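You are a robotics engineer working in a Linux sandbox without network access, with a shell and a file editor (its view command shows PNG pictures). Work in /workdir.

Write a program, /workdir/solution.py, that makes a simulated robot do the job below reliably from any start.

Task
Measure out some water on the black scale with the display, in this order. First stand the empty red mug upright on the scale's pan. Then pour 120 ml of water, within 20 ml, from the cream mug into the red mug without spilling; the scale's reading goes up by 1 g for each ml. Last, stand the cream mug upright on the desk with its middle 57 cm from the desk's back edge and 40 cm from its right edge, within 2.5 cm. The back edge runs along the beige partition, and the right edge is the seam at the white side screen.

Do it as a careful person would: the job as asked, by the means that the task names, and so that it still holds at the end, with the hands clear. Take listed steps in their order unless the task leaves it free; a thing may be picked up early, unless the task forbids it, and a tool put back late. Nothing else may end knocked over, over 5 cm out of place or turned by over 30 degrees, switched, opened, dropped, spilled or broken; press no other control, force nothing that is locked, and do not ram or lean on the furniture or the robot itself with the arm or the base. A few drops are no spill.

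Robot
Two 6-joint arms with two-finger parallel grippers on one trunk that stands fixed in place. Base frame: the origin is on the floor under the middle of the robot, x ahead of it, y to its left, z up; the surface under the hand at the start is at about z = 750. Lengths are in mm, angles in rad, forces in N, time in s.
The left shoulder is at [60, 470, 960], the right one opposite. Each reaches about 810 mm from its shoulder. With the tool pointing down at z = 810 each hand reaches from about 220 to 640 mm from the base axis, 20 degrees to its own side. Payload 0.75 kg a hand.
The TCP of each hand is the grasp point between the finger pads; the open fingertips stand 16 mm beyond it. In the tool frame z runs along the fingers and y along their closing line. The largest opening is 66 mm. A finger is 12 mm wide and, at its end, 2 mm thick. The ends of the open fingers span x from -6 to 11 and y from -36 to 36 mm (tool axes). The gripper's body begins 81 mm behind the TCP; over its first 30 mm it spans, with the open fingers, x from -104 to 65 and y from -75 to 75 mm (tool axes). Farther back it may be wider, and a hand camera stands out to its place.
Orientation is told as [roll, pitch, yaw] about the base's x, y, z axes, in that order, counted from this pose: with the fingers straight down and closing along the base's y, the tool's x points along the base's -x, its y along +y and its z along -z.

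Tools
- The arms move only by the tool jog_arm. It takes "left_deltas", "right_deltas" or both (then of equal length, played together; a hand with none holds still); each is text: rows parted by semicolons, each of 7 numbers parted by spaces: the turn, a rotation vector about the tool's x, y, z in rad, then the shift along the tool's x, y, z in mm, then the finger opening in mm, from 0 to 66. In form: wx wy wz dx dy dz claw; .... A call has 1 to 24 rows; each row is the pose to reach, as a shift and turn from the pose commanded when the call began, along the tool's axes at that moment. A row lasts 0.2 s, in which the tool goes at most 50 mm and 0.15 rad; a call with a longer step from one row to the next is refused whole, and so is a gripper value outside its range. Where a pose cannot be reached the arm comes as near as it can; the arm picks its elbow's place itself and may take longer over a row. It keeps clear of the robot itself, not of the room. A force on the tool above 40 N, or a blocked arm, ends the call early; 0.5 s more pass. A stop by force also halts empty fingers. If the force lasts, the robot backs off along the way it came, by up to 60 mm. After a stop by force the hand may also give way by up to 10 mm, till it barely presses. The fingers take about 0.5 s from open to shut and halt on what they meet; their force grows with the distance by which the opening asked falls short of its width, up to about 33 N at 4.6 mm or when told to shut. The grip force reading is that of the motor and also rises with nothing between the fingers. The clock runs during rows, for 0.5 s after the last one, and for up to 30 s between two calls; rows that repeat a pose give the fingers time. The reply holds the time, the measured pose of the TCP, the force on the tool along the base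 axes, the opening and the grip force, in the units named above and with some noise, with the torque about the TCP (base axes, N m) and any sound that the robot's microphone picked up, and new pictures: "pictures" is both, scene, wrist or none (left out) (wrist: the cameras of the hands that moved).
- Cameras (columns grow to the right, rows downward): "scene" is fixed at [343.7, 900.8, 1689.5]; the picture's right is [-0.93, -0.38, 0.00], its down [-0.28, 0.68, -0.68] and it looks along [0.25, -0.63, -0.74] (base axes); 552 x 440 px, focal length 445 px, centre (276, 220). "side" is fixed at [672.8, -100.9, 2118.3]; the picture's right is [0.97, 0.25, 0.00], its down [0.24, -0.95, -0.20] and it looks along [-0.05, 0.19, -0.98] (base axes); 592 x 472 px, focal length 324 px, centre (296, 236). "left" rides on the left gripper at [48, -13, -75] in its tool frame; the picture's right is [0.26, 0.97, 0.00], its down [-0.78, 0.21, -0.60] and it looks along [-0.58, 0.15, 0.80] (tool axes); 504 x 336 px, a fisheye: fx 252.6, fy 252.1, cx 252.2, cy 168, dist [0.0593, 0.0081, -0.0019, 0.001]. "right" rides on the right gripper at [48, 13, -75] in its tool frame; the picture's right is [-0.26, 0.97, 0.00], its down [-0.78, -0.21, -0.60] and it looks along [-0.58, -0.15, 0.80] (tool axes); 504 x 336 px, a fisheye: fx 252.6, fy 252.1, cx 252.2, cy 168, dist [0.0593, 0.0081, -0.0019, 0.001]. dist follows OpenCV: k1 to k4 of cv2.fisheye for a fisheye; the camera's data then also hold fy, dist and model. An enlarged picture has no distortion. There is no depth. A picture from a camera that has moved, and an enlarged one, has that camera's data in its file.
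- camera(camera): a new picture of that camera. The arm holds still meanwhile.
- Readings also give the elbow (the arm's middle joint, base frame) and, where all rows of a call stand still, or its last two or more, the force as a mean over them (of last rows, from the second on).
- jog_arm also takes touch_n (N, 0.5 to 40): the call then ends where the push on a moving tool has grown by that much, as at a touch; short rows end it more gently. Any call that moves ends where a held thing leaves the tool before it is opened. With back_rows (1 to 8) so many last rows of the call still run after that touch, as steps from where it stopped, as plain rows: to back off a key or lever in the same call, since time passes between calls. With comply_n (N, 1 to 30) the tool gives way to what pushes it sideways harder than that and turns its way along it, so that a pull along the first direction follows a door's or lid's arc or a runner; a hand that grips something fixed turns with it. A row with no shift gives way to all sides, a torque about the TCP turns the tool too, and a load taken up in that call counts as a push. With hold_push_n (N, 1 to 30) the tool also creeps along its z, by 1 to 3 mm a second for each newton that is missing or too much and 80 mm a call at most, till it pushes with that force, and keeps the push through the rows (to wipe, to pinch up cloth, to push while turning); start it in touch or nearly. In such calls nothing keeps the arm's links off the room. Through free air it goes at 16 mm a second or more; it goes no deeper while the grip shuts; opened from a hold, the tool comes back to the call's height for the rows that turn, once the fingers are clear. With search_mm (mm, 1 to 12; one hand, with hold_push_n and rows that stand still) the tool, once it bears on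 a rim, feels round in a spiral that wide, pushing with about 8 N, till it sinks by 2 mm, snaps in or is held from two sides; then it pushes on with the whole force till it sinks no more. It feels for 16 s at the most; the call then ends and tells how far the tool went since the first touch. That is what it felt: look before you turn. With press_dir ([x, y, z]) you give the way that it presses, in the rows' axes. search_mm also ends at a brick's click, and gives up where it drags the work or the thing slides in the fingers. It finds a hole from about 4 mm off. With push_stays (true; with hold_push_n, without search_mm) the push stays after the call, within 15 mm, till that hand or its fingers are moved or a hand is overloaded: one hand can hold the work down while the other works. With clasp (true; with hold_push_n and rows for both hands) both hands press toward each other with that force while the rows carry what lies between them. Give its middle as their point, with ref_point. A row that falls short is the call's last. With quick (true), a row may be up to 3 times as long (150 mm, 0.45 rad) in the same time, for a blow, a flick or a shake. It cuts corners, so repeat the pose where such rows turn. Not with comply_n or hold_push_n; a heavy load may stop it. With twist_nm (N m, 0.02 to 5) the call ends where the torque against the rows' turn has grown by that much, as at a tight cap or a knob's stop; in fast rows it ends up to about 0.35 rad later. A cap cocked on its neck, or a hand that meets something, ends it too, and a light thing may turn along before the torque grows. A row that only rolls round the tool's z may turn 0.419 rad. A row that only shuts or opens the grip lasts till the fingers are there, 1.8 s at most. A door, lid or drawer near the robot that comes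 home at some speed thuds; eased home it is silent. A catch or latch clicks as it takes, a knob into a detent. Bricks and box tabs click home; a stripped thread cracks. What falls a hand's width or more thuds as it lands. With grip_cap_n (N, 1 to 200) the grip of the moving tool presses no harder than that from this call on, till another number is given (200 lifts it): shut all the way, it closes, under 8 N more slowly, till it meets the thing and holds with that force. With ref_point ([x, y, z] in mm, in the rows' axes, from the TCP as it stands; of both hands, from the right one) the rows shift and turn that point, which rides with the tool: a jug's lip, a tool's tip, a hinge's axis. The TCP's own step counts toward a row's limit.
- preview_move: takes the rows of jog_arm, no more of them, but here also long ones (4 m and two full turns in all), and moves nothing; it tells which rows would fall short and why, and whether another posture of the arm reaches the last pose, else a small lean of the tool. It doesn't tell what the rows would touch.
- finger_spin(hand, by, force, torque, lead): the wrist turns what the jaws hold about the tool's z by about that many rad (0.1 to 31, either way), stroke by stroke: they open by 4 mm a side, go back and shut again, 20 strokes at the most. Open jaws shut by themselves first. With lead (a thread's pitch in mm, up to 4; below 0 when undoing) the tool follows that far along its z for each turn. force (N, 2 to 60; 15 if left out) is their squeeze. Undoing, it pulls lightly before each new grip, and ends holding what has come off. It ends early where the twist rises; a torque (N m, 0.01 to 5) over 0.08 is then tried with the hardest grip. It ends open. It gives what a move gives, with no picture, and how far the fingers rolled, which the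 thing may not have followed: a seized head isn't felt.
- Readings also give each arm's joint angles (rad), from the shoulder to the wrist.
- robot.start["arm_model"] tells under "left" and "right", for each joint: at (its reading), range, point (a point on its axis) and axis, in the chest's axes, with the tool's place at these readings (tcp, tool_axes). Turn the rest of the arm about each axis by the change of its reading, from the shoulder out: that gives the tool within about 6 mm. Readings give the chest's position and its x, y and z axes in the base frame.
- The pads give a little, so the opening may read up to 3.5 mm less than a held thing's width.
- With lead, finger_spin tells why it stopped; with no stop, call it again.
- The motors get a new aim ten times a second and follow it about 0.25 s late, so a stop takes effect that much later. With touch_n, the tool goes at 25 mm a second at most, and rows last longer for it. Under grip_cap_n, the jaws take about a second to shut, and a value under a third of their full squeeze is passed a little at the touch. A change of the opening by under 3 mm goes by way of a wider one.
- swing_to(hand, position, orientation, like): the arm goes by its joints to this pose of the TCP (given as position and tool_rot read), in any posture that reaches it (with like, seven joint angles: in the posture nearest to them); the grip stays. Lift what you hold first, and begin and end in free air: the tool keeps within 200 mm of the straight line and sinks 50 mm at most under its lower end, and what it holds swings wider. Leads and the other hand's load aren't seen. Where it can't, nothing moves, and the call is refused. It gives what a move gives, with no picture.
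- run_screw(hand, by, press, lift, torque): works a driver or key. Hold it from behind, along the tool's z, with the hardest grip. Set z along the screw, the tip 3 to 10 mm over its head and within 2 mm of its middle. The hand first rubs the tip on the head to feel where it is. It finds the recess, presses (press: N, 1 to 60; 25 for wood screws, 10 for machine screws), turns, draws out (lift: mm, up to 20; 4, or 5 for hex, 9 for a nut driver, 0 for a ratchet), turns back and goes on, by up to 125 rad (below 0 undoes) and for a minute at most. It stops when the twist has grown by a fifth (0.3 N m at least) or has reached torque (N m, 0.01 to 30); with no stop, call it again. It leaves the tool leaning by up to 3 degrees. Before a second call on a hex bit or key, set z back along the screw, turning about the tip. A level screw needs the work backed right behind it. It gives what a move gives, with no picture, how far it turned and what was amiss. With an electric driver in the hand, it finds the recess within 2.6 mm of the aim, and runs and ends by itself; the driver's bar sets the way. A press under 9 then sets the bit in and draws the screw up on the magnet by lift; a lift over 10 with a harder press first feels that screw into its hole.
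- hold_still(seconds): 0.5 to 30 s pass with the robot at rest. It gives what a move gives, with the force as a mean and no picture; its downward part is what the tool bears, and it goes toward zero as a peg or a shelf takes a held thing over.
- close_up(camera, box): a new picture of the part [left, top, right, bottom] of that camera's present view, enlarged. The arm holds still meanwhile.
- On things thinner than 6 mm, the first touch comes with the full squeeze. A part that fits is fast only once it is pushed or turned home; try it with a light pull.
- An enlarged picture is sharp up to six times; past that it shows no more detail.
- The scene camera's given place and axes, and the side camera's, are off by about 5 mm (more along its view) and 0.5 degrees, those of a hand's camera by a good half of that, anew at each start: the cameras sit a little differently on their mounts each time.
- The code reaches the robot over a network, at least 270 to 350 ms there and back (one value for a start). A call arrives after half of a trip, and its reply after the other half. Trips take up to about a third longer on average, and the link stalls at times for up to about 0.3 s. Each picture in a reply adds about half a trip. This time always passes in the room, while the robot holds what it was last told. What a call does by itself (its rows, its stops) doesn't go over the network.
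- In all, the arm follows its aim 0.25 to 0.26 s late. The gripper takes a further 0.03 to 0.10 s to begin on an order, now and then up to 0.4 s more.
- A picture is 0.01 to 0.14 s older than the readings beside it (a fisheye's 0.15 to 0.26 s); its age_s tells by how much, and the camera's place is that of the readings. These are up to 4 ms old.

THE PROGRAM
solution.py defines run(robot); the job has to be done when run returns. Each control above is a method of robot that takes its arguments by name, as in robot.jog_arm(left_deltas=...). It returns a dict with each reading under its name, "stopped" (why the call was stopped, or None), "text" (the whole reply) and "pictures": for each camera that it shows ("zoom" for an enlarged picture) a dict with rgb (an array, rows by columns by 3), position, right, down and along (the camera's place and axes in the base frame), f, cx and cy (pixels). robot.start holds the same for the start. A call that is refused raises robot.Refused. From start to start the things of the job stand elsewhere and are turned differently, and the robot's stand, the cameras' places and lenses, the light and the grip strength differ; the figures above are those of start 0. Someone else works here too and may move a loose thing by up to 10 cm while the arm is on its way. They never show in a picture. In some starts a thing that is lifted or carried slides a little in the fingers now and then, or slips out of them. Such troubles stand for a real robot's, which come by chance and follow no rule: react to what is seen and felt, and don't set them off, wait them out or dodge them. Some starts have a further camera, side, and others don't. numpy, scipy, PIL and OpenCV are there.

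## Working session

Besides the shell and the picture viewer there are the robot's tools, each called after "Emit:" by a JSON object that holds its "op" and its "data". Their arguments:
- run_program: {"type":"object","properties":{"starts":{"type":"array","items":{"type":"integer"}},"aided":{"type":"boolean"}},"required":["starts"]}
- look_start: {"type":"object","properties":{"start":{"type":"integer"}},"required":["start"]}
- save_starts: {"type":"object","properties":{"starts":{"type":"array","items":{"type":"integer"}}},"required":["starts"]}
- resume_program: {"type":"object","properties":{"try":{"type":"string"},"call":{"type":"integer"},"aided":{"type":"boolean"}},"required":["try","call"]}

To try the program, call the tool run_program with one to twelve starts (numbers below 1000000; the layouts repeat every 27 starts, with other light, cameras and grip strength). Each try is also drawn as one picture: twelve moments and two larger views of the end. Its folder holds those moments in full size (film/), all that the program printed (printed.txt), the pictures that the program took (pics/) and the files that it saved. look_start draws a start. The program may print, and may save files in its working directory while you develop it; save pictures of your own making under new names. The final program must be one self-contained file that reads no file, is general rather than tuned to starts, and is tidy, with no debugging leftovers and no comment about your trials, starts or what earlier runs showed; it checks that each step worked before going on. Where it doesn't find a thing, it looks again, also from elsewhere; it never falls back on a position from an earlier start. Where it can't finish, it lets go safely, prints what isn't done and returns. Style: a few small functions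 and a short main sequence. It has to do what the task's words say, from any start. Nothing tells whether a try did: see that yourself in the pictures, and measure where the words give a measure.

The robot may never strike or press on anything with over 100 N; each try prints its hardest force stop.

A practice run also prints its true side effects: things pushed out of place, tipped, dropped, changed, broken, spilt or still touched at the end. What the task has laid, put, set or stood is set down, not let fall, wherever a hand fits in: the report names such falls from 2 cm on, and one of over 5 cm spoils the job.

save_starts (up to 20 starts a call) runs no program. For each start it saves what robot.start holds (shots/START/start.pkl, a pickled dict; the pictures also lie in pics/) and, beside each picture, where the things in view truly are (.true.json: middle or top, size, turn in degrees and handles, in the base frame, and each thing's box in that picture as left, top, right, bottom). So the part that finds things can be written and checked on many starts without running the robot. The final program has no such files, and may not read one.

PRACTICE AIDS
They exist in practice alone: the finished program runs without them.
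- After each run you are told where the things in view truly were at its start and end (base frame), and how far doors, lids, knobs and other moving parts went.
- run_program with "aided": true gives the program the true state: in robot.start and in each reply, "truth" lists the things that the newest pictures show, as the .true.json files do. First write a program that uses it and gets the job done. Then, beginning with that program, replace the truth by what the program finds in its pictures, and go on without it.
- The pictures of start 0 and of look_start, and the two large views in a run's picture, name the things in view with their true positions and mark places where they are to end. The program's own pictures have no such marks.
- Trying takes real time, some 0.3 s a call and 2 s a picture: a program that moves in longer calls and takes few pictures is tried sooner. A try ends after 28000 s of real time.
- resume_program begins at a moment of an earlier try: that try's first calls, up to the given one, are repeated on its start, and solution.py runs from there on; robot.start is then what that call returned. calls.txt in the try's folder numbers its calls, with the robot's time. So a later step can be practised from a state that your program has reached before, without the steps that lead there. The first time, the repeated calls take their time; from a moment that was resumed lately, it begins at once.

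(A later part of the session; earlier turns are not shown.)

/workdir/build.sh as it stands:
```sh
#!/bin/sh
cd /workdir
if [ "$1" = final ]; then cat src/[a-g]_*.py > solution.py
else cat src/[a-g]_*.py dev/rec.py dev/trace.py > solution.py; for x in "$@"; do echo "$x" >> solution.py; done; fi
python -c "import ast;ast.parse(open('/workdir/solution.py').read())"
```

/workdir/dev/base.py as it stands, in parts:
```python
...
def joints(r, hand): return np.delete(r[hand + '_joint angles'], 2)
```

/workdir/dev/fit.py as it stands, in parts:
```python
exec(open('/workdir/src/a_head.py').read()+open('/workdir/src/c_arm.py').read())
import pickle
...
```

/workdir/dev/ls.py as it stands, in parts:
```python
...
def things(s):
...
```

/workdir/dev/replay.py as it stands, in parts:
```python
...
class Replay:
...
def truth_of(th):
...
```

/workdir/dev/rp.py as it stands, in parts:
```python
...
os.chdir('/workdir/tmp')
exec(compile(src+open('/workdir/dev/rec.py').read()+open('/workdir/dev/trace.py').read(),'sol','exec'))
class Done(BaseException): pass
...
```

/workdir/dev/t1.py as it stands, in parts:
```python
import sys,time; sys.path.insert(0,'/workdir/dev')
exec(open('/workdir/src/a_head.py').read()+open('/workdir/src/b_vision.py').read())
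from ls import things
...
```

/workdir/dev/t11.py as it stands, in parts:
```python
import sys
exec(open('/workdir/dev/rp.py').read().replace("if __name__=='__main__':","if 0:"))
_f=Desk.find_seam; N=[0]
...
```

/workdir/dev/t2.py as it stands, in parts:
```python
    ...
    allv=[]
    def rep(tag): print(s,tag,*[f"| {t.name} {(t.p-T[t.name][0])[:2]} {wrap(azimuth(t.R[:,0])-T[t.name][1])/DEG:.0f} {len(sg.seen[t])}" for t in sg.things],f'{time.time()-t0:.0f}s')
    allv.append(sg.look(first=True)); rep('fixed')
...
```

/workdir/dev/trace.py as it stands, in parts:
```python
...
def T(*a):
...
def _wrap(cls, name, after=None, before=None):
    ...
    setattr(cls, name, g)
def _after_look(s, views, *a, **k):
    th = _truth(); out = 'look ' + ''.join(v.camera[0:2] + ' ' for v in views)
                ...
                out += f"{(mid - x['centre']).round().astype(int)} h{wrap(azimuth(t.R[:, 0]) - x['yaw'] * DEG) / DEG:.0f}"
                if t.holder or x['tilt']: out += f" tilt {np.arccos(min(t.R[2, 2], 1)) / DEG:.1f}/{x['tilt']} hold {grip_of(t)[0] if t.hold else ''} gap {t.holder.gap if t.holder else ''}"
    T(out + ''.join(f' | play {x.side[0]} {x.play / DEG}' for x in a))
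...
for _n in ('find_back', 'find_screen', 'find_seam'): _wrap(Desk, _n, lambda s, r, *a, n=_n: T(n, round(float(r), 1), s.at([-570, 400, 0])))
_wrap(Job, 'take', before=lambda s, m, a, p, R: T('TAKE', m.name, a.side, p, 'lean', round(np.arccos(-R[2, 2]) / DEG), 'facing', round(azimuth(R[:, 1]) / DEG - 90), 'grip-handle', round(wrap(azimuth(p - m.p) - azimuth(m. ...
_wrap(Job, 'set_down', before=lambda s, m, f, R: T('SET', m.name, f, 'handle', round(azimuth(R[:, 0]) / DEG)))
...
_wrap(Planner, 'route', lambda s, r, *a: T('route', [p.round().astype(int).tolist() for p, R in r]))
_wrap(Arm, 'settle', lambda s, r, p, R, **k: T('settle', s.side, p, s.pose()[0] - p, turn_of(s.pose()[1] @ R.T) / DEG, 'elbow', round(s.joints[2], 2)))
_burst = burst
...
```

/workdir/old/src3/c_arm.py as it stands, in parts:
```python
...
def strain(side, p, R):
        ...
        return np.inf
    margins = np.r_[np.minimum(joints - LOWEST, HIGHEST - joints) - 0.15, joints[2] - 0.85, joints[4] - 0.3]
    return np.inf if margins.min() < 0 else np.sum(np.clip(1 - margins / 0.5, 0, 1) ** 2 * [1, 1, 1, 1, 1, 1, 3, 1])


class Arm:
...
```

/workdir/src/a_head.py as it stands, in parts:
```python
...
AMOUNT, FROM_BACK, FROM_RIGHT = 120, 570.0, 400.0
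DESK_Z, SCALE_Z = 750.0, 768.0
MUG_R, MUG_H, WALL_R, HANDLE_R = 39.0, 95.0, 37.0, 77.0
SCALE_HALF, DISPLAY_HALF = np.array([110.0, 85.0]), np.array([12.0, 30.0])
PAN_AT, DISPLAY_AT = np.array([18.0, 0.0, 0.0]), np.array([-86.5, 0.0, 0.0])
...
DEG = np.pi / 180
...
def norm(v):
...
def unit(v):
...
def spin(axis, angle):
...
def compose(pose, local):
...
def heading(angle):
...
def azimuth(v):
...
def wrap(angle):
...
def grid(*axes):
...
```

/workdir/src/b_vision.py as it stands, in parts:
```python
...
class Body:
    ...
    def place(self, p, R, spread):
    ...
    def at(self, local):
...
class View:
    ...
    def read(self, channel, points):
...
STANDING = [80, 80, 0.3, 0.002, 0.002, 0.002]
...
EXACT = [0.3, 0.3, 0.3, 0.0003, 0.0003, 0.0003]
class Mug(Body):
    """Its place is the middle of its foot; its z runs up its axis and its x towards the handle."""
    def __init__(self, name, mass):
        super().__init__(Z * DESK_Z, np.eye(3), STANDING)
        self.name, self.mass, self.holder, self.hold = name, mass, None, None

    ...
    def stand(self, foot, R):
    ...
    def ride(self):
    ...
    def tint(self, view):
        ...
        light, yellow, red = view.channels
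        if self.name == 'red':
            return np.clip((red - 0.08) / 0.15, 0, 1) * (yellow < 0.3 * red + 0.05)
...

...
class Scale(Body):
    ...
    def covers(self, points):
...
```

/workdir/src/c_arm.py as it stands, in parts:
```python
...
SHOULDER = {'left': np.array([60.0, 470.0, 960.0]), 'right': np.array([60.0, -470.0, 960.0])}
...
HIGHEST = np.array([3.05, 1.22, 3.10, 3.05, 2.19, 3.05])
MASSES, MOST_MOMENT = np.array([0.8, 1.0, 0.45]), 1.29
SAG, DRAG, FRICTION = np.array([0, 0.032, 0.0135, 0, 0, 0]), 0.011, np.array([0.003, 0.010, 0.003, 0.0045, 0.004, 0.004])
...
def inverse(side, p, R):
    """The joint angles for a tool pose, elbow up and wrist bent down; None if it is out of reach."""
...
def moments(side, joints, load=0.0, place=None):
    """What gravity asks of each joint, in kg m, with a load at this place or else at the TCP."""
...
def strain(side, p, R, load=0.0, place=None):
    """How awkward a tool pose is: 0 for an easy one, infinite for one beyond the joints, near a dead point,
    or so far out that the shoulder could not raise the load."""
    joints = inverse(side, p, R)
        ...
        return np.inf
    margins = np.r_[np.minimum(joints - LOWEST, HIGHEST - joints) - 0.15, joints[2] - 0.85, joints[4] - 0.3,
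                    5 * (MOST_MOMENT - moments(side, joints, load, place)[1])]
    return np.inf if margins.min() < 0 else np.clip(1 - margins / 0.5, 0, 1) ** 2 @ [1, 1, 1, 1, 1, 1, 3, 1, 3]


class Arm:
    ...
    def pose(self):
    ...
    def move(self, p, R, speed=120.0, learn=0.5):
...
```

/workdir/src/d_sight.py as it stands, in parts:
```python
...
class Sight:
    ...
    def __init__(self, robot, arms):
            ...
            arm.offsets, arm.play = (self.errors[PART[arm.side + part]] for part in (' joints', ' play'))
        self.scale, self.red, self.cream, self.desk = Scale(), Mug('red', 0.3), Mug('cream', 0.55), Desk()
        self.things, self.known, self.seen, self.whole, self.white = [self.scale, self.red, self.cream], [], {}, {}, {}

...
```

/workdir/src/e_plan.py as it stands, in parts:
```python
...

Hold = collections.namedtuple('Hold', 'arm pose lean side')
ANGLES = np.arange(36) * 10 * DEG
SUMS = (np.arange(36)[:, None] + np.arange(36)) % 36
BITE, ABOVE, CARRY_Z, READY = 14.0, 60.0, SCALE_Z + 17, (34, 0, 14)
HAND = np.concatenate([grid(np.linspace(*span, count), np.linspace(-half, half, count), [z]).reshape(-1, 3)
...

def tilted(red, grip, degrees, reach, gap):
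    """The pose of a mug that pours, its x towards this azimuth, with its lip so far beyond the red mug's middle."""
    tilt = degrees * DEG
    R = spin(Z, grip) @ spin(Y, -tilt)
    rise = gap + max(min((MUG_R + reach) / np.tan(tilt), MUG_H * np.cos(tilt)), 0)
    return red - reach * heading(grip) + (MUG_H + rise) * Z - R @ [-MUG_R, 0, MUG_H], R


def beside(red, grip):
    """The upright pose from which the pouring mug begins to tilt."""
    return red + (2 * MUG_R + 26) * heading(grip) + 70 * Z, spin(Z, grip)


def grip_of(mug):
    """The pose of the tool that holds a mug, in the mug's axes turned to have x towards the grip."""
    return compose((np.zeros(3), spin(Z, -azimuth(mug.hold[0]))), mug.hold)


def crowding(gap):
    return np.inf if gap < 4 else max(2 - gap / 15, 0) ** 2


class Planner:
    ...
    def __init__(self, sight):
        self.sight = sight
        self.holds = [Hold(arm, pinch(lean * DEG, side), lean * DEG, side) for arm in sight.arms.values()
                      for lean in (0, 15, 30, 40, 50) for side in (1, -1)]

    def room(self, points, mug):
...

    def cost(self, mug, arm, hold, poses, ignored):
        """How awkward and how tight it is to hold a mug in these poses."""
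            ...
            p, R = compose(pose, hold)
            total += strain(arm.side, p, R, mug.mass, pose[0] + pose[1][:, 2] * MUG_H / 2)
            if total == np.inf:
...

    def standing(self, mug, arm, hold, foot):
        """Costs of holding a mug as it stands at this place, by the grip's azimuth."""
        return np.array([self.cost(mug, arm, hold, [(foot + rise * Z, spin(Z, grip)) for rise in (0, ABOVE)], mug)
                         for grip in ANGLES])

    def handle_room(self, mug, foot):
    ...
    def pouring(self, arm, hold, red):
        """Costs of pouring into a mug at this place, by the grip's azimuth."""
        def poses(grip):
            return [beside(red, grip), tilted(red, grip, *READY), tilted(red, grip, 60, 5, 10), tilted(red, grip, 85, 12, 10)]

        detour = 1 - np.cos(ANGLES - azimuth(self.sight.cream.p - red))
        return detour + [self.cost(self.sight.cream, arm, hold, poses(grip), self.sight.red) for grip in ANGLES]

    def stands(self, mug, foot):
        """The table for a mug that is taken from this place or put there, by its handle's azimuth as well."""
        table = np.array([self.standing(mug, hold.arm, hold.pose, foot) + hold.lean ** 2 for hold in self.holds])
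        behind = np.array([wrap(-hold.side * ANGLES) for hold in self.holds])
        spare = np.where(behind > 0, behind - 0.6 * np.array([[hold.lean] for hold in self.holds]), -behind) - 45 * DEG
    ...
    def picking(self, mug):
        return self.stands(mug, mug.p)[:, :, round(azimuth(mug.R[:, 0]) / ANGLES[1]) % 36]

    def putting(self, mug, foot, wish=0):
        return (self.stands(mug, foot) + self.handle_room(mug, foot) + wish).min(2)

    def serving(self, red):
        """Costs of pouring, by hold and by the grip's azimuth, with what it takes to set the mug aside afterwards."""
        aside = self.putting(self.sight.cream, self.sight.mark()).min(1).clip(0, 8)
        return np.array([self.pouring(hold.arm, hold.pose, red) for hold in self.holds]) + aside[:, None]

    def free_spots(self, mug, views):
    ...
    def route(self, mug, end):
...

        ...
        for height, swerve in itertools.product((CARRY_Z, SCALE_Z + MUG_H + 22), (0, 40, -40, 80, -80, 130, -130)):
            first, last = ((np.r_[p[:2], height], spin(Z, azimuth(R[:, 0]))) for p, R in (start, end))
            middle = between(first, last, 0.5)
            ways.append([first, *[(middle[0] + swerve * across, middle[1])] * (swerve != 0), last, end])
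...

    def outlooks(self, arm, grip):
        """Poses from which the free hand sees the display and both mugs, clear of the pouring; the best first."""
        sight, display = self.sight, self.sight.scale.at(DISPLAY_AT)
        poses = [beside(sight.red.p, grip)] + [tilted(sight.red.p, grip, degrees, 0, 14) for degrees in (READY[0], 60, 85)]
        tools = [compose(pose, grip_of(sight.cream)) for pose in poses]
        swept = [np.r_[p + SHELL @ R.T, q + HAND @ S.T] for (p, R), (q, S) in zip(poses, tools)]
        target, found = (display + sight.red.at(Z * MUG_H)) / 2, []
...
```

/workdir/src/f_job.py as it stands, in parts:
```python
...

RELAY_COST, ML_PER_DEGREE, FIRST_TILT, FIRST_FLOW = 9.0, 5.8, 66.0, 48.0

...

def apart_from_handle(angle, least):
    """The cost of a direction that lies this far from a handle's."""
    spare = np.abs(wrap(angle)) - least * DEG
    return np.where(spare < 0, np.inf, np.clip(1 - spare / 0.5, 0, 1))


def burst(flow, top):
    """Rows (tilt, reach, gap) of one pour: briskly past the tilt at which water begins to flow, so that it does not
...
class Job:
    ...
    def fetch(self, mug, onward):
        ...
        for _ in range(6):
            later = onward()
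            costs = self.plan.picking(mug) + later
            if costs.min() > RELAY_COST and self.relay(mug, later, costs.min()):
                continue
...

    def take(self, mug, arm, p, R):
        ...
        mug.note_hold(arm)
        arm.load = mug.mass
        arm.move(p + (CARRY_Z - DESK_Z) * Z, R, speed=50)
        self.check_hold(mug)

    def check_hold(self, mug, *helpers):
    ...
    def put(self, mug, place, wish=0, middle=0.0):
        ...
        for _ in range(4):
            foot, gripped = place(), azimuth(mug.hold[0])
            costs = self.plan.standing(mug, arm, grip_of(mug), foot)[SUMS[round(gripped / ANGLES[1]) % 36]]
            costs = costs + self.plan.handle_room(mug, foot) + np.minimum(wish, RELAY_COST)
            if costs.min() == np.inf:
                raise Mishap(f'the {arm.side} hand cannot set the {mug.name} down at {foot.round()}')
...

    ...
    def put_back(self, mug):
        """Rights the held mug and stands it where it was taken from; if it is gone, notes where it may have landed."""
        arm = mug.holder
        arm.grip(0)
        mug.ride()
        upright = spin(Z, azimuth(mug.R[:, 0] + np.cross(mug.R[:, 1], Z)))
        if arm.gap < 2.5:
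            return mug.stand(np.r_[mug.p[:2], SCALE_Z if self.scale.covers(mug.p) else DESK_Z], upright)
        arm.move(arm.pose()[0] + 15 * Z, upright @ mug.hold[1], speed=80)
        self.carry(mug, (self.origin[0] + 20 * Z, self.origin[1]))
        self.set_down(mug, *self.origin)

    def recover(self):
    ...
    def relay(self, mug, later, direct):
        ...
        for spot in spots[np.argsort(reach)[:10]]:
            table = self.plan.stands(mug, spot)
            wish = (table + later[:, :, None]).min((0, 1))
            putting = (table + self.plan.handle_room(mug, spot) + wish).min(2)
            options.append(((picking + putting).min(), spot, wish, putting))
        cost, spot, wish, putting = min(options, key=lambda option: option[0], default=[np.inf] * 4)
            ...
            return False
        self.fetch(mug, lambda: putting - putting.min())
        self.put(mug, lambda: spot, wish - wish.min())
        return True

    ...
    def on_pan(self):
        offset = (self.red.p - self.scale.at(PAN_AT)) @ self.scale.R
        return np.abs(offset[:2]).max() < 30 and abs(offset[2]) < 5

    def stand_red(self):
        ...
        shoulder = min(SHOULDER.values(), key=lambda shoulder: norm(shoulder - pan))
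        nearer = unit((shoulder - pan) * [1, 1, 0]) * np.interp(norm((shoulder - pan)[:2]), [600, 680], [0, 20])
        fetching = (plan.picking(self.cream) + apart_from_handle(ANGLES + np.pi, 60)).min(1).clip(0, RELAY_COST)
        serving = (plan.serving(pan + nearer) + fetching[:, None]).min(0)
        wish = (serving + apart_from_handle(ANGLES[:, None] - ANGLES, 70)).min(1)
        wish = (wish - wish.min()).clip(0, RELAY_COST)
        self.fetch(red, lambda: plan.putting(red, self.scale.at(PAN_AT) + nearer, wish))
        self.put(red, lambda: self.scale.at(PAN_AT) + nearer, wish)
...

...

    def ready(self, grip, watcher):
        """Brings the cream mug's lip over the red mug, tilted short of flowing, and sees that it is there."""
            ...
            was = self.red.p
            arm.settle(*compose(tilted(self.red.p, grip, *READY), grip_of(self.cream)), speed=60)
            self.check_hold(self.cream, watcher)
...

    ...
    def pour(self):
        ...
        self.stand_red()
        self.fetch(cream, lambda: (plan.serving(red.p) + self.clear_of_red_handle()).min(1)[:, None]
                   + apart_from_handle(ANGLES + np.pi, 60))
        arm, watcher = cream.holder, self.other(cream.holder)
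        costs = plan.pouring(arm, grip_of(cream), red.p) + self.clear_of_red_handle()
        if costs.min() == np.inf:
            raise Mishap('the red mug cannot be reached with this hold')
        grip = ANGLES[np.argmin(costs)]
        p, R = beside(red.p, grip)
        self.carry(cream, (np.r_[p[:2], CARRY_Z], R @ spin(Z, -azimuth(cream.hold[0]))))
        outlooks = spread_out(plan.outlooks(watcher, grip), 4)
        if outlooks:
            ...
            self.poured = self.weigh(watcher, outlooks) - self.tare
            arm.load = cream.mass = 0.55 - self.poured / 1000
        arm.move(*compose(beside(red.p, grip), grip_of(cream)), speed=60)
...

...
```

```bash
cd /workdir; python - <<'EOF'
def sub(p, *pairs):
    s=open(p).read()
    for a,b in pairs:
        assert s.count(a)==1,(p,a,s.count(a))
        s=s.replace(a,b)
    open(p,'w').write(s)
sub('src/c_arm.py',
("MASSES, MOST_MOMENT = np.array([0.8, 1.0, 0.45]), 1.29","MASSES, EASY_MOMENT, SURE_MOMENT = np.array([0.8, 1.0, 0.45]), 1.19, 1.27"),
('''    """How awkward a tool pose is: 0 for an easy one, infinite for one beyond the joints, near a dead point,
    or so far out that the shoulder could not raise the load."""''','''    """How awkward and heavy a tool pose is: 0 for an easy one, infinite for one beyond the joints or near a dead point."""'''),
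('''joints[4] - 0.3,
                    5 * (MOST_MOMENT - moments(side, joints, load, place)[1])]
    return np.inf if margins.min() < 0 else np.clip(1 - margins / 0.5, 0, 1) ** 2 @ [1, 1, 1, 1, 1, 1, 3, 1, 3]
''','''joints[4] - 0.3]
    heavy = (max(moments(side, joints, load, place)[1] - EASY_MOMENT, 0) / 0.06) ** 2
    return np.inf if margins.min() < 0 else np.clip(1 - margins / 0.5, 0, 1) ** 2 @ [1, 1, 1, 1, 1, 1, 3, 1] + heavy
'''))
sub('src/e_plan.py',
("'arm pose lean side'","'arm pose settled lean side'"),
("BITE, ABOVE, CARRY_Z, READY = 14.0, 60.0, SCALE_Z + 17, (34, 0, 14)","BITE, ABOVE, CARRY_Z, READY = 18.0, 60.0, SCALE_Z + 19, (34, 0, 14)"),
('''def tilted(red, grip, degrees, reach, gap):
    """The pose of a mug that pours, its x towards this azimuth, with its lip so far beyond the red mug's middle."""
    tilt = degrees * DEG
    R = spin(Z, grip) @ spin(Y, -tilt)
''','''def back_of(hold):
    """The azimuth of a held mug's back, which is opposite the lip that it pours over; that lip lies towards the wrist."""
    grip = azimuth(hold[0])
    return grip + 0.7 * np.arcsin(hold[1][:, 2] @ heading(grip + np.pi / 2))


def pouring_hold(hold):
    """The pose of the tool that holds a mug, in the mug's axes turned to have x towards its back."""
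    return compose((np.zeros(3), spin(Z, -back_of(hold))), hold)


def tilted(red, back, degrees, reach, gap):
    """The pose of a mug that pours, its x towards this azimuth, with its lip so far beyond the red mug's middle."""
    tilt = degrees * DEG
    R = spin(Z, back) @ spin(Y, -tilt)
'''),
("red - reach * heading(grip) +","red - reach * heading(back) +"),
('''def beside(red, grip):
    """The upright pose from which the pouring mug begins to tilt."""
    return red + (2 * MUG_R + 26) * heading(grip) + 70 * Z, spin(Z, grip)


def grip_of(mug):
    """The pose of the tool that holds a mug, in the mug's axes turned to have x towards the grip."""
    return compose((np.zeros(3), spin(Z, -azimuth(mug.hold[0]))), mug.hold)


def crowding(gap):
    return np.inf if gap < 4 else max(2 - gap / 15, 0) ** 2
''','''def beside(red, back, arm):
    """The upright pose from which the pouring mug begins to tilt; near enough to the shoulder to be raised there."""
    offset = (2 * MUG_R + 26) * heading(back)
    inwards = (SHOULDER[arm.side] - red - offset) * [1, 1, 0]
    drawn = offset + np.clip(norm(inwards) - 570, 0, 100) * unit(inwards)
    return red + max(norm(drawn), norm(offset)) * unit(drawn) + 70 * Z, spin(Z, back)


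def crowding(gap):
    return np.inf if gap < 4 else max(2 - gap / 15, 0) ** 2


def apart_from_handle(angle, least):
    """The cost of a direction that lies this far from a handle's."""
    spare = np.abs(wrap(angle)) - least * DEG
    return np.where(spare < 0, np.inf, np.clip(1 - spare / 0.5, 0, 1))


def relative(costs):
    return costs - costs.min() if costs.min() < np.inf else np.zeros_like(costs)
'''),
('''        self.holds = [Hold(arm, pinch(lean * DEG, side), lean * DEG, side) for arm in sight.arms.values()
                      for lean in (0, 15, 30, 40, 50) for side in (1, -1)]
''','''        self.holds = [Hold(arm, pinch(lean, side), pinch(0.85 * lean, side), lean, side) for arm in sight.arms.values()
                      for lean in DEG * np.array([0, 15, 30, 40, 50]) for side in (1, -1)]
        self.free_lip = np.array([apart_from_handle(ANGLES + back_of(hold.settled) + np.pi, 60) for hold in self.holds])
'''),
("def cost(self, mug, arm, hold, poses, ignored):","def cost(self, arm, hold, load, poses, ignored):"),
("strain(arm.side, p, R, mug.mass, pose[0]","strain(arm.side, p, R, load, pose[0]"),
('''    def standing(self, mug, arm, hold, foot):
        """Costs of holding a mug as it stands at this place, by the grip's azimuth."""
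        return np.array([self.cost(mug, arm, hold, [(foot + rise * Z, spin(Z, grip)) for rise in (0, ABOVE)], mug)
                         for grip in ANGLES])
''','''    def standing(self, mug, arm, hold, foot, lifting):
        """Costs of lifting a mug at this place or of lowering it there, by the azimuth of the hold's x."""
        load = mug.mass if lifting else mug.mass / 2
        return np.array([self.cost(arm, hold, load, [(foot + rise * Z, spin(Z, angle)) for rise in (0, ABOVE)], mug)
                         for angle in ANGLES])
'''),
('''        """Costs of pouring into a mug at this place, by the grip's azimuth."""
        def poses(grip):
            return [beside(red, grip), tilted(red, grip, *READY), tilted(red, grip, 60, 5, 10), tilted(red, grip, 85, 12, 10)]

        detour = 1 - np.cos(ANGLES - azimuth(self.sight.cream.p - red))
        return detour + [self.cost(self.sight.cream, arm, hold, poses(grip), self.sight.red) for grip in ANGLES]

    def stands(self, mug, foot):
        """The table for a mug that is taken from this place or put there, by its handle's azimuth as well."""
        table = np.array([self.standing(mug, hold.arm, hold.pose, foot) + hold.lean ** 2 for hold in self.holds])
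''','''        """Costs of pouring into a mug at this place, by the azimuth of the cream mug's back."""
        def poses(back):
            return [beside(red, back, arm), *(tilted(red, back, *row) for row in (READY, (60, 5, 10), (85, 12, 10)))]

        detour, load = 1 - np.cos(ANGLES - azimuth(self.sight.cream.p - red)), FULL_MASS - AMOUNT / 1000
        return detour + [self.cost(arm, pouring_hold(hold), load, poses(back), self.sight.red) for back in ANGLES]

    def stands(self, mug, foot, lifting):
        """The table for a mug that is lifted at this place or lowered there, by its handle's azimuth as well."""
        table = np.array([self.standing(mug, hold.arm, hold.pose if lifting else hold.settled, foot, lifting) + hold.lean ** 2
                          for hold in self.holds])
'''),
("self.stands(mug, mug.p)[","self.stands(mug, mug.p, True)["),
("self.stands(mug, foot) + self.handle_room","self.stands(mug, foot, False) + self.handle_room"),
('''        """Costs of pouring, by hold and by the grip's azimuth, with what it takes to set the mug aside afterwards."""
        aside = self.putting(self.sight.cream, self.sight.mark()).min(1).clip(0, 8)
        return np.array([self.pouring(hold.arm, hold.pose, red) for hold in self.holds]) + aside[:, None]
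''','''        """Costs of pouring, by hold and by the azimuth of the back, with what it takes to set the mug aside afterwards."""
        aside = self.putting(self.sight.cream, self.sight.mark()).min(1).clip(0, RELAY_COST)
        return np.array([self.pouring(hold.arm, hold.settled, red) for hold in self.holds]) + aside[:, None]
'''),
('''            first, last = ((np.r_[p[:2], height], spin(Z, azimuth(R[:, 0]))) for p, R in (start, end))
''','''            first, last = ((np.r_[p[:2], height], R) for p, R in (start, end))
'''),
('''    def outlooks(self, arm, grip):
        """Poses from which the free hand sees the display and both mugs, clear of the pouring; the best first."""
        sight, display = self.sight, self.sight.scale.at(DISPLAY_AT)
        poses = [beside(sight.red.p, grip)] + [tilted(sight.red.p, grip, degrees, 0, 14) for degrees in (READY[0], 60, 85)]
        tools = [compose(pose, grip_of(sight.cream)) for pose in poses]
''','''    def outlooks(self, arm, back):
        """Poses from which the free hand sees the display and both mugs, clear of the pouring; the best first."""
        sight, display, red = self.sight, self.sight.scale.at(DISPLAY_AT), self.sight.red.p
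        poses = [beside(red, back, sight.cream.holder), *(tilted(red, back, tilt, 0, 14) for tilt in (READY[0], 60, 85))]
        tools = [compose(pose, pouring_hold(sight.cream.hold)) for pose in poses]
'''),
("Hold = collections","RELAY_COST = 9.0\nHold = collections"))
sub('src/a_head.py',("SCALE_HALF, DISPLAY_HALF","EMPTY_MASS, FULL_MASS = 0.3, 0.55\nSCALE_HALF, DISPLAY_HALF"))
sub('src/d_sight.py',("Mug('red', 0.3), Mug('cream', 0.55)","Mug('red mug', EMPTY_MASS), Mug('cream mug', FULL_MASS)"))
s=open('src/b_vision.py').read().replace("self.name == 'red'","self.is_red").replace("self.name, self.mass, self.holder, self.hold = name, mass, None, None","self.name, self.is_red, self.mass, self.holder, self.hold = name, 'red' in name, mass, None, None"); open('src/b_vision.py','w').write(s)
sub('src/f_job.py',
("RELAY_COST, ML_PER_DEGREE, FIRST_TILT, FIRST_FLOW = 9.0, 5.8,","ML_PER_DEGREE, FIRST_TILT, FIRST_FLOW = 5.8,"),
('''def apart_from_handle(angle, least):
    """The cost of a direction that lies this far from a handle's."""
    spare = np.abs(wrap(angle)) - least * DEG
    return np.where(spare < 0, np.inf, np.clip(1 - spare / 0.5, 0, 1))


''',''),
("            later = onward()\n","            later = onward()\n            later = later - min(later.min(), 99)\n"),
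('''        arm.load = mug.mass
        arm.move(p + (CARRY_Z - DESK_Z) * Z, R, speed=50)
        self.check_hold(mug)
''','''        self.lift(mug, p, R)
        self.check_hold(mug)

    def lift(self, mug, p, R):
        """Lifts a mug a little; as long as the shoulder proves too weak for that, draws it nearer along the desk."""
        arm = mug.holder
        for _ in range(4):
            arm.load, low = mug.mass, arm.pose()[0][2]
            if moments(arm.side, arm.joints, arm.load)[1] < SURE_MOMENT:
                break
            arm.move(p + 20 * Z, R, speed=40, learn=0)
            if arm.pose()[0][2] > low + 8:
                break
            arm.load, p = mug.mass / 2, p + 25 * unit((SHOULDER[arm.side] - p) * [1, 1, 0])
            arm.move(p, R, speed=30, learn=0)
        arm.move(p + (CARRY_Z - DESK_Z) * Z, R, speed=50)
'''),
('''            foot, gripped = place(), azimuth(mug.hold[0])
            costs = self.plan.standing(mug, arm, grip_of(mug), foot)[SUMS[round(gripped / ANGLES[1]) % 36]]
            costs = costs + self.plan.handle_room(mug, foot) + np.minimum(wish, RELAY_COST)
''','''            foot = place()
            costs = self.plan.standing(mug, arm, mug.hold, foot, False) + self.plan.handle_room(mug, foot) + wish
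'''),
('''        """Rights the held mug and stands it where it was taken from; if it is gone, notes where it may have landed."""
        arm = mug.holder
        arm.grip(0)
        mug.ride()
        upright = spin(Z, azimuth(mug.R[:, 0] + np.cross(mug.R[:, 1], Z)))
        if arm.gap < 2.5:
            return mug.stand(np.r_[mug.p[:2], SCALE_Z if self.scale.covers(mug.p) else DESK_Z], upright)
        arm.move(arm.pose()[0] + 15 * Z, upright @ mug.hold[1], speed=80)
        self.carry(mug, (self.origin[0] + 20 * Z, self.origin[1]))
        self.set_down(mug, *self.origin)
''','''        """Rights the held mug and stands it where it was taken from; or below the hand, if that is near there or
        the way back was barred before. If the mug is gone, notes where it may have landed."""
        arm, origin, self.origin = mug.holder, self.origin, None
        arm.grip(0)
        mug.ride()
        upright = spin(Z, azimuth(mug.R[:, 0] + np.cross(mug.R[:, 1], Z)))
        below = np.r_[mug.p[:2], SCALE_Z if self.scale.covers(mug.p) else DESK_Z]
        if arm.gap < 2.5:
            return mug.stand(below, upright)
        if origin is None or norm(below - origin[0]) < 60:
            return self.set_down(mug, below, upright)
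        arm.move(arm.pose()[0] + 15 * Z, upright @ mug.hold[1], speed=80)
        self.carry(mug, (origin[0] + 20 * Z, origin[1]))
        self.set_down(mug, *origin)
'''),
('''            table = self.plan.stands(mug, spot)
            wish = (table + later[:, :, None]).min((0, 1))
            putting = (table + self.plan.handle_room(mug, spot) + wish).min(2)
''','''            wish = (self.plan.stands(mug, spot, True) + later[:, :, None]).min((0, 1))
            putting = self.plan.putting(mug, spot, wish)
'''),
('''        self.fetch(mug, lambda: putting - putting.min())
        self.put(mug, lambda: spot, wish - wish.min())
''','''        self.fetch(mug, lambda: putting)
        self.put(mug, lambda: spot, relative(wish).clip(0, RELAY_COST))
'''),
("[600, 680], [0, 20])","[590, 670], [0, 24])"),
("(plan.picking(self.cream) + apart_from_handle(ANGLES + np.pi, 60))","(plan.picking(self.cream) + plan.free_lip)"),
('''        wish = (serving + apart_from_handle(ANGLES[:, None] - ANGLES, 70)).min(1)
        wish = (wish - wish.min()).clip(0, RELAY_COST)
''','''        wish = relative((serving + apart_from_handle(ANGLES[:, None] - ANGLES, 70)).min(1)).clip(0, RELAY_COST)
'''),
("np.abs(offset[:2]).max() < 30","np.abs(offset[:2]).max() < 33"),
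('''.min(1)[:, None]
                   + apart_from_handle(ANGLES + np.pi, 60))''','''.min(1)[:, None] + plan.free_lip)'''),
("plan.pouring(arm, grip_of(cream), red.p)","plan.pouring(arm, cream.hold, red.p)"),
('''        grip = ANGLES[np.argmin(costs)]
        p, R = beside(red.p, grip)
        self.carry(cream, (np.r_[p[:2], CARRY_Z], R @ spin(Z, -azimuth(cream.hold[0]))))
''','''        back = ANGLES[np.argmin(costs)]
        p, R = beside(red.p, back, arm)
        self.carry(cream, (np.r_[p[:2], CARRY_Z], R @ spin(Z, -back_of(cream.hold))))
'''),
("0.55 - self.poured","FULL_MASS - self.poured"),
)
s=open('src/f_job.py').read()
i=s.index("    def ready(self")
head,tail=s[:i],s[i:]
tail=tail.replace("beside(red.p, grip)","beside(red.p, back, arm)").replace("grip_of(self.cream)","pouring_hold(self.cream.hold)").replace("grip_of(cream)","pouring_hold(cream.hold)")
import re
tail=re.sub(r'\bgrip\b','back',tail)
open('src/f_job.py','w').write(head+tail)
s=open('dev/trace.py').read().replace("{grip_of(t)[0] if t.hold else ''}","{_hd(t.hold)}").replace("def _after_look","def _hd(h): return f'r{norm(h[0][:2]):.0f} bite{MUG_H - h[0][2]:.0f} lean{np.arcsin(h[1][:, 2] @ heading(azimuth(h[0]) + np.pi / 2)) / DEG:.0f} roll{np.arcsin(h[1][:, 2] @ heading(azimuth(h[0]))) / DEG:.0f}' if h else ''\ndef _after_look").replace("T('TAKE', m.name,","T('TAKE', m.name.split()[0],")
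s+='''_wrap(Job, 'lift', lambda s, r, m, p, R: T('lifted', m.holder.pose()[0] - p, 'M', round(moments(m.holder.side, m.holder.joints, m.mass)[1], 2)))
'''
s=s.replace("'elbow', round(s.joints[2], 2))","'elbow', round(s.joints[2], 2), 'M', round(moments(s.side, s.joints, s.load)[1], 2))")
open('dev/trace.py','w').write(s)
EOF
sed -n '/def ready/,$p' src/f_job.py
cat > dev/t5.py <<'EOF'
from replay import *
class Stop(Exception): pass
def setup(s):
    r=Replay('/workdir/runs/015_start0/log.pkl'); job=Job(r); T=truth_of(things(s)); sg=job.sight
    for t in sg.things: t.place(T[t.name.split()[0]][0],spin(Z,T[t.name.split()[0]][1]),t.spread)
    sg.desk.place(T['desk'][0],spin(Z,T['desk'][1]),EXACT); job.locate=lambda *a:None
    return job
def M(arm,pose,hold,load):
    j=inverse(arm.side,*compose(pose,hold))
    return 'X' if j is None else f'M{moments(arm.side,j,load,pose[0]+pose[1][:,2]*47)[1]:.2f}/e{j[2]:.2f}'
if __name__=='__main__':
  for s in map(int,sys.argv[1:]):
    job=setup(s); plan=job.plan; t0=time.time(); out=[]
    job.sight.look=lambda *a:[]
    def spots(mug,views):
        sp=job.sight.desk.at(grid(np.arange(-660,-300,30),np.arange(100,800,30),[0]).reshape(-1,3))
        discs=sp[:,None]+54*heading(ANGLES[::2])
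        return sp[~job.scale.covers(discs).any(1)&(norm(sp-job.sight.mark())>70)&(sp[:,0]>230)&(norm(sp-mug.p)>90)]
    plan.free_spots=spots
    def fetch(mug,onward):
      for _ in range(3):
        later=onward(); lm=later.min(); later=later-min(lm,99); costs=plan.picking(mug)+later
        if costs.min()>RELAY_COST and job.relay(mug,later,costs.min()): out.append('RELAYED'); continue
        r,c=np.unravel_index(np.argmin(costs),costs.shape); h=plan.holds[r]
        out.append(f"{mug.name[0].upper()} {costs.min():.1f}+{lm:.1f} {h.arm.side[0]} lean{h.lean/DEG:.0f} s{h.side} γ{wrap(ANGLES[c])/DEG:.0f} "+M(h.arm,(mug.p,mug.R@spin(Z,ANGLES[c])),h.pose,mug.mass))
        mug.hold=compose((np.zeros(3),spin(Z,ANGLES[c])),h.settled); mug.holder=h.arm
        if mug is job.cream and later.shape==plan.free_lip.shape and np.isinf(later[np.isinf(plan.free_lip)]).all():
            co=plan.pouring(h.arm,mug.hold,job.red.p)+job.clear_of_red_handle(); g=ANGLES[np.argmin(co)]
            ol=plan.outlooks(job.other(h.arm),g) if costs.min()<np.inf else []; ph=pouring_hold(mug.hold)
            out.append(f'pour {co.min():.1f} g{wrap(g)/DEG:.0f} '+M(h.arm,beside(job.red.p,g,h.arm),ph,.55)+' '+' '.join(M(h.arm,tilted(job.red.p,g,t,5,12),ph,.43) for t in (34,70))+(f' out {ol[0][0]:.1f}' if ol else ' NO OUTLOOK'))
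            mug.mass=.43; put(mug,job.sight.mark); raise Stop
        return
    def put(mug,place,wish=0,middle=0):
        foot=place(); costs=plan.standing(mug,mug.holder,mug.hold,foot,False)+plan.handle_room(mug,foot)+wish; R=spin(Z,ANGLES[np.argmin(costs)])
        out.append(f'put {foot[:2].round()} {costs.min():.1f} h{wrap(ANGLES[np.argmin(costs)])/DEG:.0f} '+M(mug.holder,(foot,R),mug.hold,mug.mass)); mug.holder=None; mug.place(foot,R,STANDING)
    job.fetch,job.put=fetch,put
    try: job.pour()
    except Stop: pass
    print(s,' | '.join(out),f'{time.time()-t0:.0f}s',flush=True)
EOF
cd dev; export OMP_NUM_THREADS=1; (python t5.py 0 1 2 9 16 12 19 > ../tmp/a.txt 2>&1 &  python t5.py 21 22 3 4 5 6 7 14 18 24 26 > ../tmp/b.txt 2>&1; wait); cat ../tmp/a.txt ../tmp/b.txt
```

```text
    def ready(self, back, watcher):
        """Brings the cream mug's lip over the red mug, tilted short of flowing, and sees that it is there."""
        arm = self.cream.holder
        for _ in range(3):
            was = self.red.p
            arm.settle(*compose(tilted(self.red.p, back, *READY), pouring_hold(self.cream.hold)), speed=60)
            self.check_hold(self.cream, watcher)
            if not self.sight.seen[self.red] or not self.on_pan() or norm(self.red.p - was) > 25:
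                raise Mishap('the red mug is no longer where it was')
            if self.cream.hold[0][2] > MUG_H + 2:
                raise Mishap('the cream mug is sliding out of the fingers')
            p, R = compose(tilted(self.red.p, back, *READY), pouring_hold(self.cream.hold))
            if norm(arm.pose()[0] - p) < 6 and norm(turn_of(arm.pose()[1] @ R.T)) < 4 * DEG:
                return

    def tip(self, back, watcher):
        """One pour, to a tilt that should about give what is missing; notes the tilt that it truly reached."""
        arm, hold = self.cream.holder, pouring_hold(self.cream.hold)
        flow = self.reached or FIRST_FLOW
        top = flow + min((AMOUNT - self.poured) / ML_PER_DEGREE, 12) if self.reached else FIRST_TILT
        self.reached, steepest = top, compose(tilted(self.red.p, back, top, 0, 0), hold)[1]
        arm.follow(arm.solve([compose(tilted(self.red.p, back, *row), hold) for row in burst(flow, top)]), learn=0)
        self.check_hold(self.cream, watcher)
        self.reached = np.arccos((steepest @ self.cream.hold[1].T)[2, 2]) / DEG

    def pour(self):
        plan, red, cream = self.plan, self.red, self.cream
        self.stand_red()
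        self.fetch(cream, lambda: (plan.serving(red.p) + self.clear_of_red_handle()).min(1)[:, None] + plan.free_lip)
        arm, watcher = cream.holder, self.other(cream.holder)
        costs = plan.pouring(arm, cream.hold, red.p) + self.clear_of_red_handle()
        if costs.min() == np.inf:
            raise Mishap('the red mug cannot be reached with this hold')
        back = ANGLES[np.argmin(costs)]
        p, R = beside(red.p, back, arm)
        self.carry(cream, (np.r_[p[:2], CARRY_Z], R @ spin(Z, -back_of(cream.hold))))
        outlooks = spread_out(plan.outlooks(watcher, back), 4)
        if outlooks:
            watcher.travel(*outlooks.pop(0))
        self.check_hold(cream, watcher)
        grams = self.weigh(watcher, outlooks)
        self.tare = self.tare or grams
        self.poured = grams - self.tare
        arm.move(*compose(beside(red.p, back, arm), pouring_hold(cream.hold)), speed=80)
        while self.poured < AMOUNT - 12 and (self.reached or 0) < 100:
            self.ready(back, watcher)
            self.tip(back, watcher)
            self.poured = self.weigh(watcher, outlooks) - self.tare
            arm.load = cream.mass = FULL_MASS - self.poured / 1000
        arm.move(*compose(beside(red.p, back, arm), pouring_hold(cream.hold)), speed=60)
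        watcher.park()

    def set_aside(self):
        cream, mark, middle = self.cream, self.sight.mark, (HANDLE_R - MUG_R) / 4
        if not cream.holder:
            self.locate(cream)
            self.fetch(cream, lambda: self.plan.putting(cream, mark()))
        self.put(cream, mark, middle=middle)
        if norm(cream.at(middle * X) - mark()) > 10:
            raise Mishap('the cream mug does not stand on its mark')
0 R 0.9+1.9 l lean50 s-1 γ-160 M0.95/e1.87 | put [651. 146.] 1.2 h20 M1.25/e1.13 | C 5.4+1.3 r lean40 s1 γ-80 M1.30/e1.45 | put [424.  14.] 0.1 h-100 M1.29/e1.40 | RELAYED | C 1.0+7.0 l lean50 s-1 γ-80 M1.20/e1.67 | pour 4.8 g-90 M1.30/e1.36 M1.33/e1.21 M1.32/e1.37 out 1.4 | put [551.  14.] 1.0 h-80 M1.34/e1.15 3s
1 R 0.7+1.0 l lean40 s-1 γ130 M1.09/e1.50 | put [574.  86.] 0.6 h80 M1.21/e1.20 | C 1.3+1.3 r lean30 s1 γ-90 M1.24/e1.49 | put [418.   7.] 0.1 h-100 M1.29/e1.34 | RELAYED | C 1.0+4.1 l lean50 s-1 γ-80 M1.20/e1.67 | pour 1.6 g-100 M1.21/e1.55 M1.25/e1.41 M1.24/e1.53 out 1.2 | put [481. -56.] 1.2 h-80 M1.34/e1.14 4s
2 R 0.9+1.7 l lean50 s-1 γ100 M1.00/e1.78 | put [593.  67.] 0.9 h110 M1.24/e1.17 | C 0.5+1.3 r lean15 s1 γ-80 M1.23/e1.40 | put [375. -35.] 0.0 h-120 M1.21/e1.43 | RELAYED | C 1.3+6.4 l lean50 s-1 γ-70 M1.23/e1.58 | pour 3.8 g-100 M1.28/e1.41 M1.31/e1.25 M1.30/e1.39 out 7.2 | put [481. -56.] 1.2 h-90 M1.34/e1.14 4s
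9 R 1.2+1.2 l lean40 s-1 γ90 M1.17/e1.27 | put [581.  78.] 1.0 h120 M1.23/e1.13 | C 0.1+1.3 r lean15 s1 γ-80 M1.17/e1.53 | put [375. -35.] 0.0 h-120 M1.21/e1.43 | RELAYED | C 1.3+4.7 l lean50 s-1 γ-70 M1.23/e1.58 | pour 2.2 g-100 M1.23/e1.50 M1.27/e1.35 M1.27/e1.48 out 7.2 | put [481. -56.] 1.2 h-90 M1.34/e1.14 4s
16 R 1.0+1.6 l lean50 s1 γ70 M1.03/e1.71 | put [592.  68.] 0.8 h10 M1.24/e1.17 | C 0.1+1.3 r lean15 s1 γ-100 M1.17/e1.53 | put [375. -35.] 0.0 h-100 M1.21/e1.43 | RELAYED | C 1.3+6.2 l lean50 s-1 γ-90 M1.23/e1.58 | pour 3.7 g-100 M1.27/e1.42 M1.31/e1.26 M1.30/e1.40 out 1.2 | put [481. -56.] 1.2 h-70 M1.34/e1.14 4s
12 R 0.0+0.0 l lean0 s-1 γ130 M0.81/e1.92 | put [547. 320.] 0.0 h90 M1.05/e1.38 | C 7.2+0.2 l lean50 s-1 γ-80 M1.33/e1.41 | pour 0.5 g-80 M1.14/e1.68 M0.93/e2.03 M0.95/e2.13 out 1.1 | put [430. 150.] 0.1 h-10 M1.03/e1.76 1s
19 R 0.1+0.0 l lean0 s1 γ-150 M0.83/e1.88 | put [385. 320.] 0.0 h-170 M0.77/e1.94 | C 10.5+0.1 l lean50 s-1 γ-70 M1.36/e1.36 | pour 0.7 g-30 M1.01/e1.74 M0.69/e2.31 M0.70/e2.50 out 0.8 | put [380. 150.] 0.2 h-20 M0.96/e1.88 4s
21 R 0.0+0.0 l lean0 s-1 γ90 M0.88/e1.77 | put [389. 320.] 0.0 h150 M0.74/e2.00 | C 5.8+0.1 l lean50 s-1 γ-70 M1.30/e1.51 | pour 0.7 g-30 M1.02/e1.73 M0.70/e2.30 M0.71/e2.49 out 0.8 | put [380. 150.] 0.2 h-20 M0.96/e1.88 1s
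22 R 0.0+0.0 l lean0 s-1 γ-170 M0.90/e1.74 | put [400. 320.] 0.0 h70 M0.79/e1.91 | C 6.0+0.1 l lean50 s-1 γ-70 M1.31/e1.46 | pour 0.6 g-30 M1.04/e1.69 M0.72/e2.27 M0.72/e2.46 out 0.8 | put [380. 150.] 0.2 h-20 M0.96/e1.88 1s
3 R 0.2+0.0 l lean0 s1 γ-140 M0.62/e2.25 | put [429. 370.] 0.1 h-180 M0.84/e1.82 | C 0.0+0.2 l lean0 s-1 γ-70 M1.03/e1.69 | pour 0.2 g-80 M1.05/e1.48 M0.79/e1.87 M0.76/e2.10 out 1.1 | put [330. 200.] 0.0 h-70 M0.85/e1.93 1s
4 R 0.3+0.0 l lean15 s1 γ-140 M0.83/e1.96 | put [537. 320.] 0.1 h-180 M1.05/e1.42 | C 3.4+0.5 l lean50 s-1 γ-80 M1.27/e1.54 | pour 0.5 g-80 M1.12/e1.72 M0.90/e2.07 M0.93/e2.17 out 1.0 | put [430. 150.] 0.1 h-10 M1.03/e1.76 1s
5 R 0.0+0.0 l lean0 s-1 γ90 M0.83/e1.88 | put [398. 390.] 0.0 h160 M0.71/e2.07 | C 0.0+0.1 l lean0 s-1 γ-80 M1.18/e1.39 | pour 0.1 g-90 M0.90/e1.75 M0.70/e1.97 M0.72/e2.10 out 1.3 | put [330. 150.] 0.0 h-60 M0.94/e1.76 1s
6 R 0.0+0.0 l lean0 s-1 γ120 M1.02/e1.47 | put [415. 320.] 0.0 h120 M0.80/e1.91 | C 4.4+0.0 l lean50 s-1 γ-80 M1.28/e1.52 | pour 0.7 g-30 M1.08/e1.63 M0.75/e2.23 M0.75/e2.43 out 0.8 | put [380. 150.] 0.2 h-10 M0.96/e1.88 1s
7 R 0.1+0.0 l lean0 s1 γ-140 M0.89/e1.77 | put [367. 320.] 0.1 h170 M0.74/e1.99 | C 2.2+0.1 l lean30 s-1 γ-70 M1.26/e1.45 | pour 0.3 g-90 M0.80/e2.07 M0.54/e2.41 M0.56/e2.60 out 1.1 | put [330. 150.] 0.2 h-30 M0.90/e1.93 1s
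14 R 0.0+0.0 l lean0 s1 γ-90 M0.77/e2.00 | put [322. 370.] 0.0 h160 M0.56/e2.30 | C 0.4+0.1 l lean15 s-1 γ-70 M1.21/e1.45 | pour 0.2 g-80 M0.74/e2.04 M0.44/e2.42 M0.42/e2.67 out 1.7 | put [330. 200.] 0.1 h-40 M0.83/e2.02 1s
18 R 0.0+0.0 l lean0 s1 γ-120 M0.68/e2.16 | put [350. 370.] 0.0 h170 M0.65/e2.16 | C 2.7+0.0 l lean40 s-1 γ-80 M1.25/e1.54 | pour 0.6 g-90 M0.62/e2.37 M0.41/e2.62 M0.49/e2.72 out 1.0 | put [330. 200.] 0.2 h-10 M0.81/e2.11 1s
24 R 0.0+0.0 l lean0 s1 γ-120 M0.81/e1.93 | put [436. 320.] 0.0 h170 M0.87/e1.76 | C 0.2+0.0 l lean15 s-1 γ-70 M1.19/e1.48 | pour 0.1 g-90 M1.01/e1.64 M0.77/e1.99 M0.76/e2.18 out 1.1 | put [330. 150.] 0.0 h-50 M0.91/e1.89 1s
26 R 0.0+0.0 l lean0 s1 γ80 M0.79/e1.95 | put [398. 383.] 0.0 h20 M0.69/e2.10 | C 3.5+0.0 l lean40 s-1 γ-80 M1.28/e1.47 | pour 0.4 g-80 M0.76/e2.19 M0.53/e2.50 M0.58/e2.64 out 1.1 | put [330. 150.] 0.2 h-20 M0.88/e2.00 1s
```

```bash
cd /workdir; sed -i 's/np.clip(norm(inwards) - 570, 0, 100)/np.clip(norm(inwards) - 545, 0, 130)/' src/e_plan.py; ./build.sh
```

```text
(no output)
```

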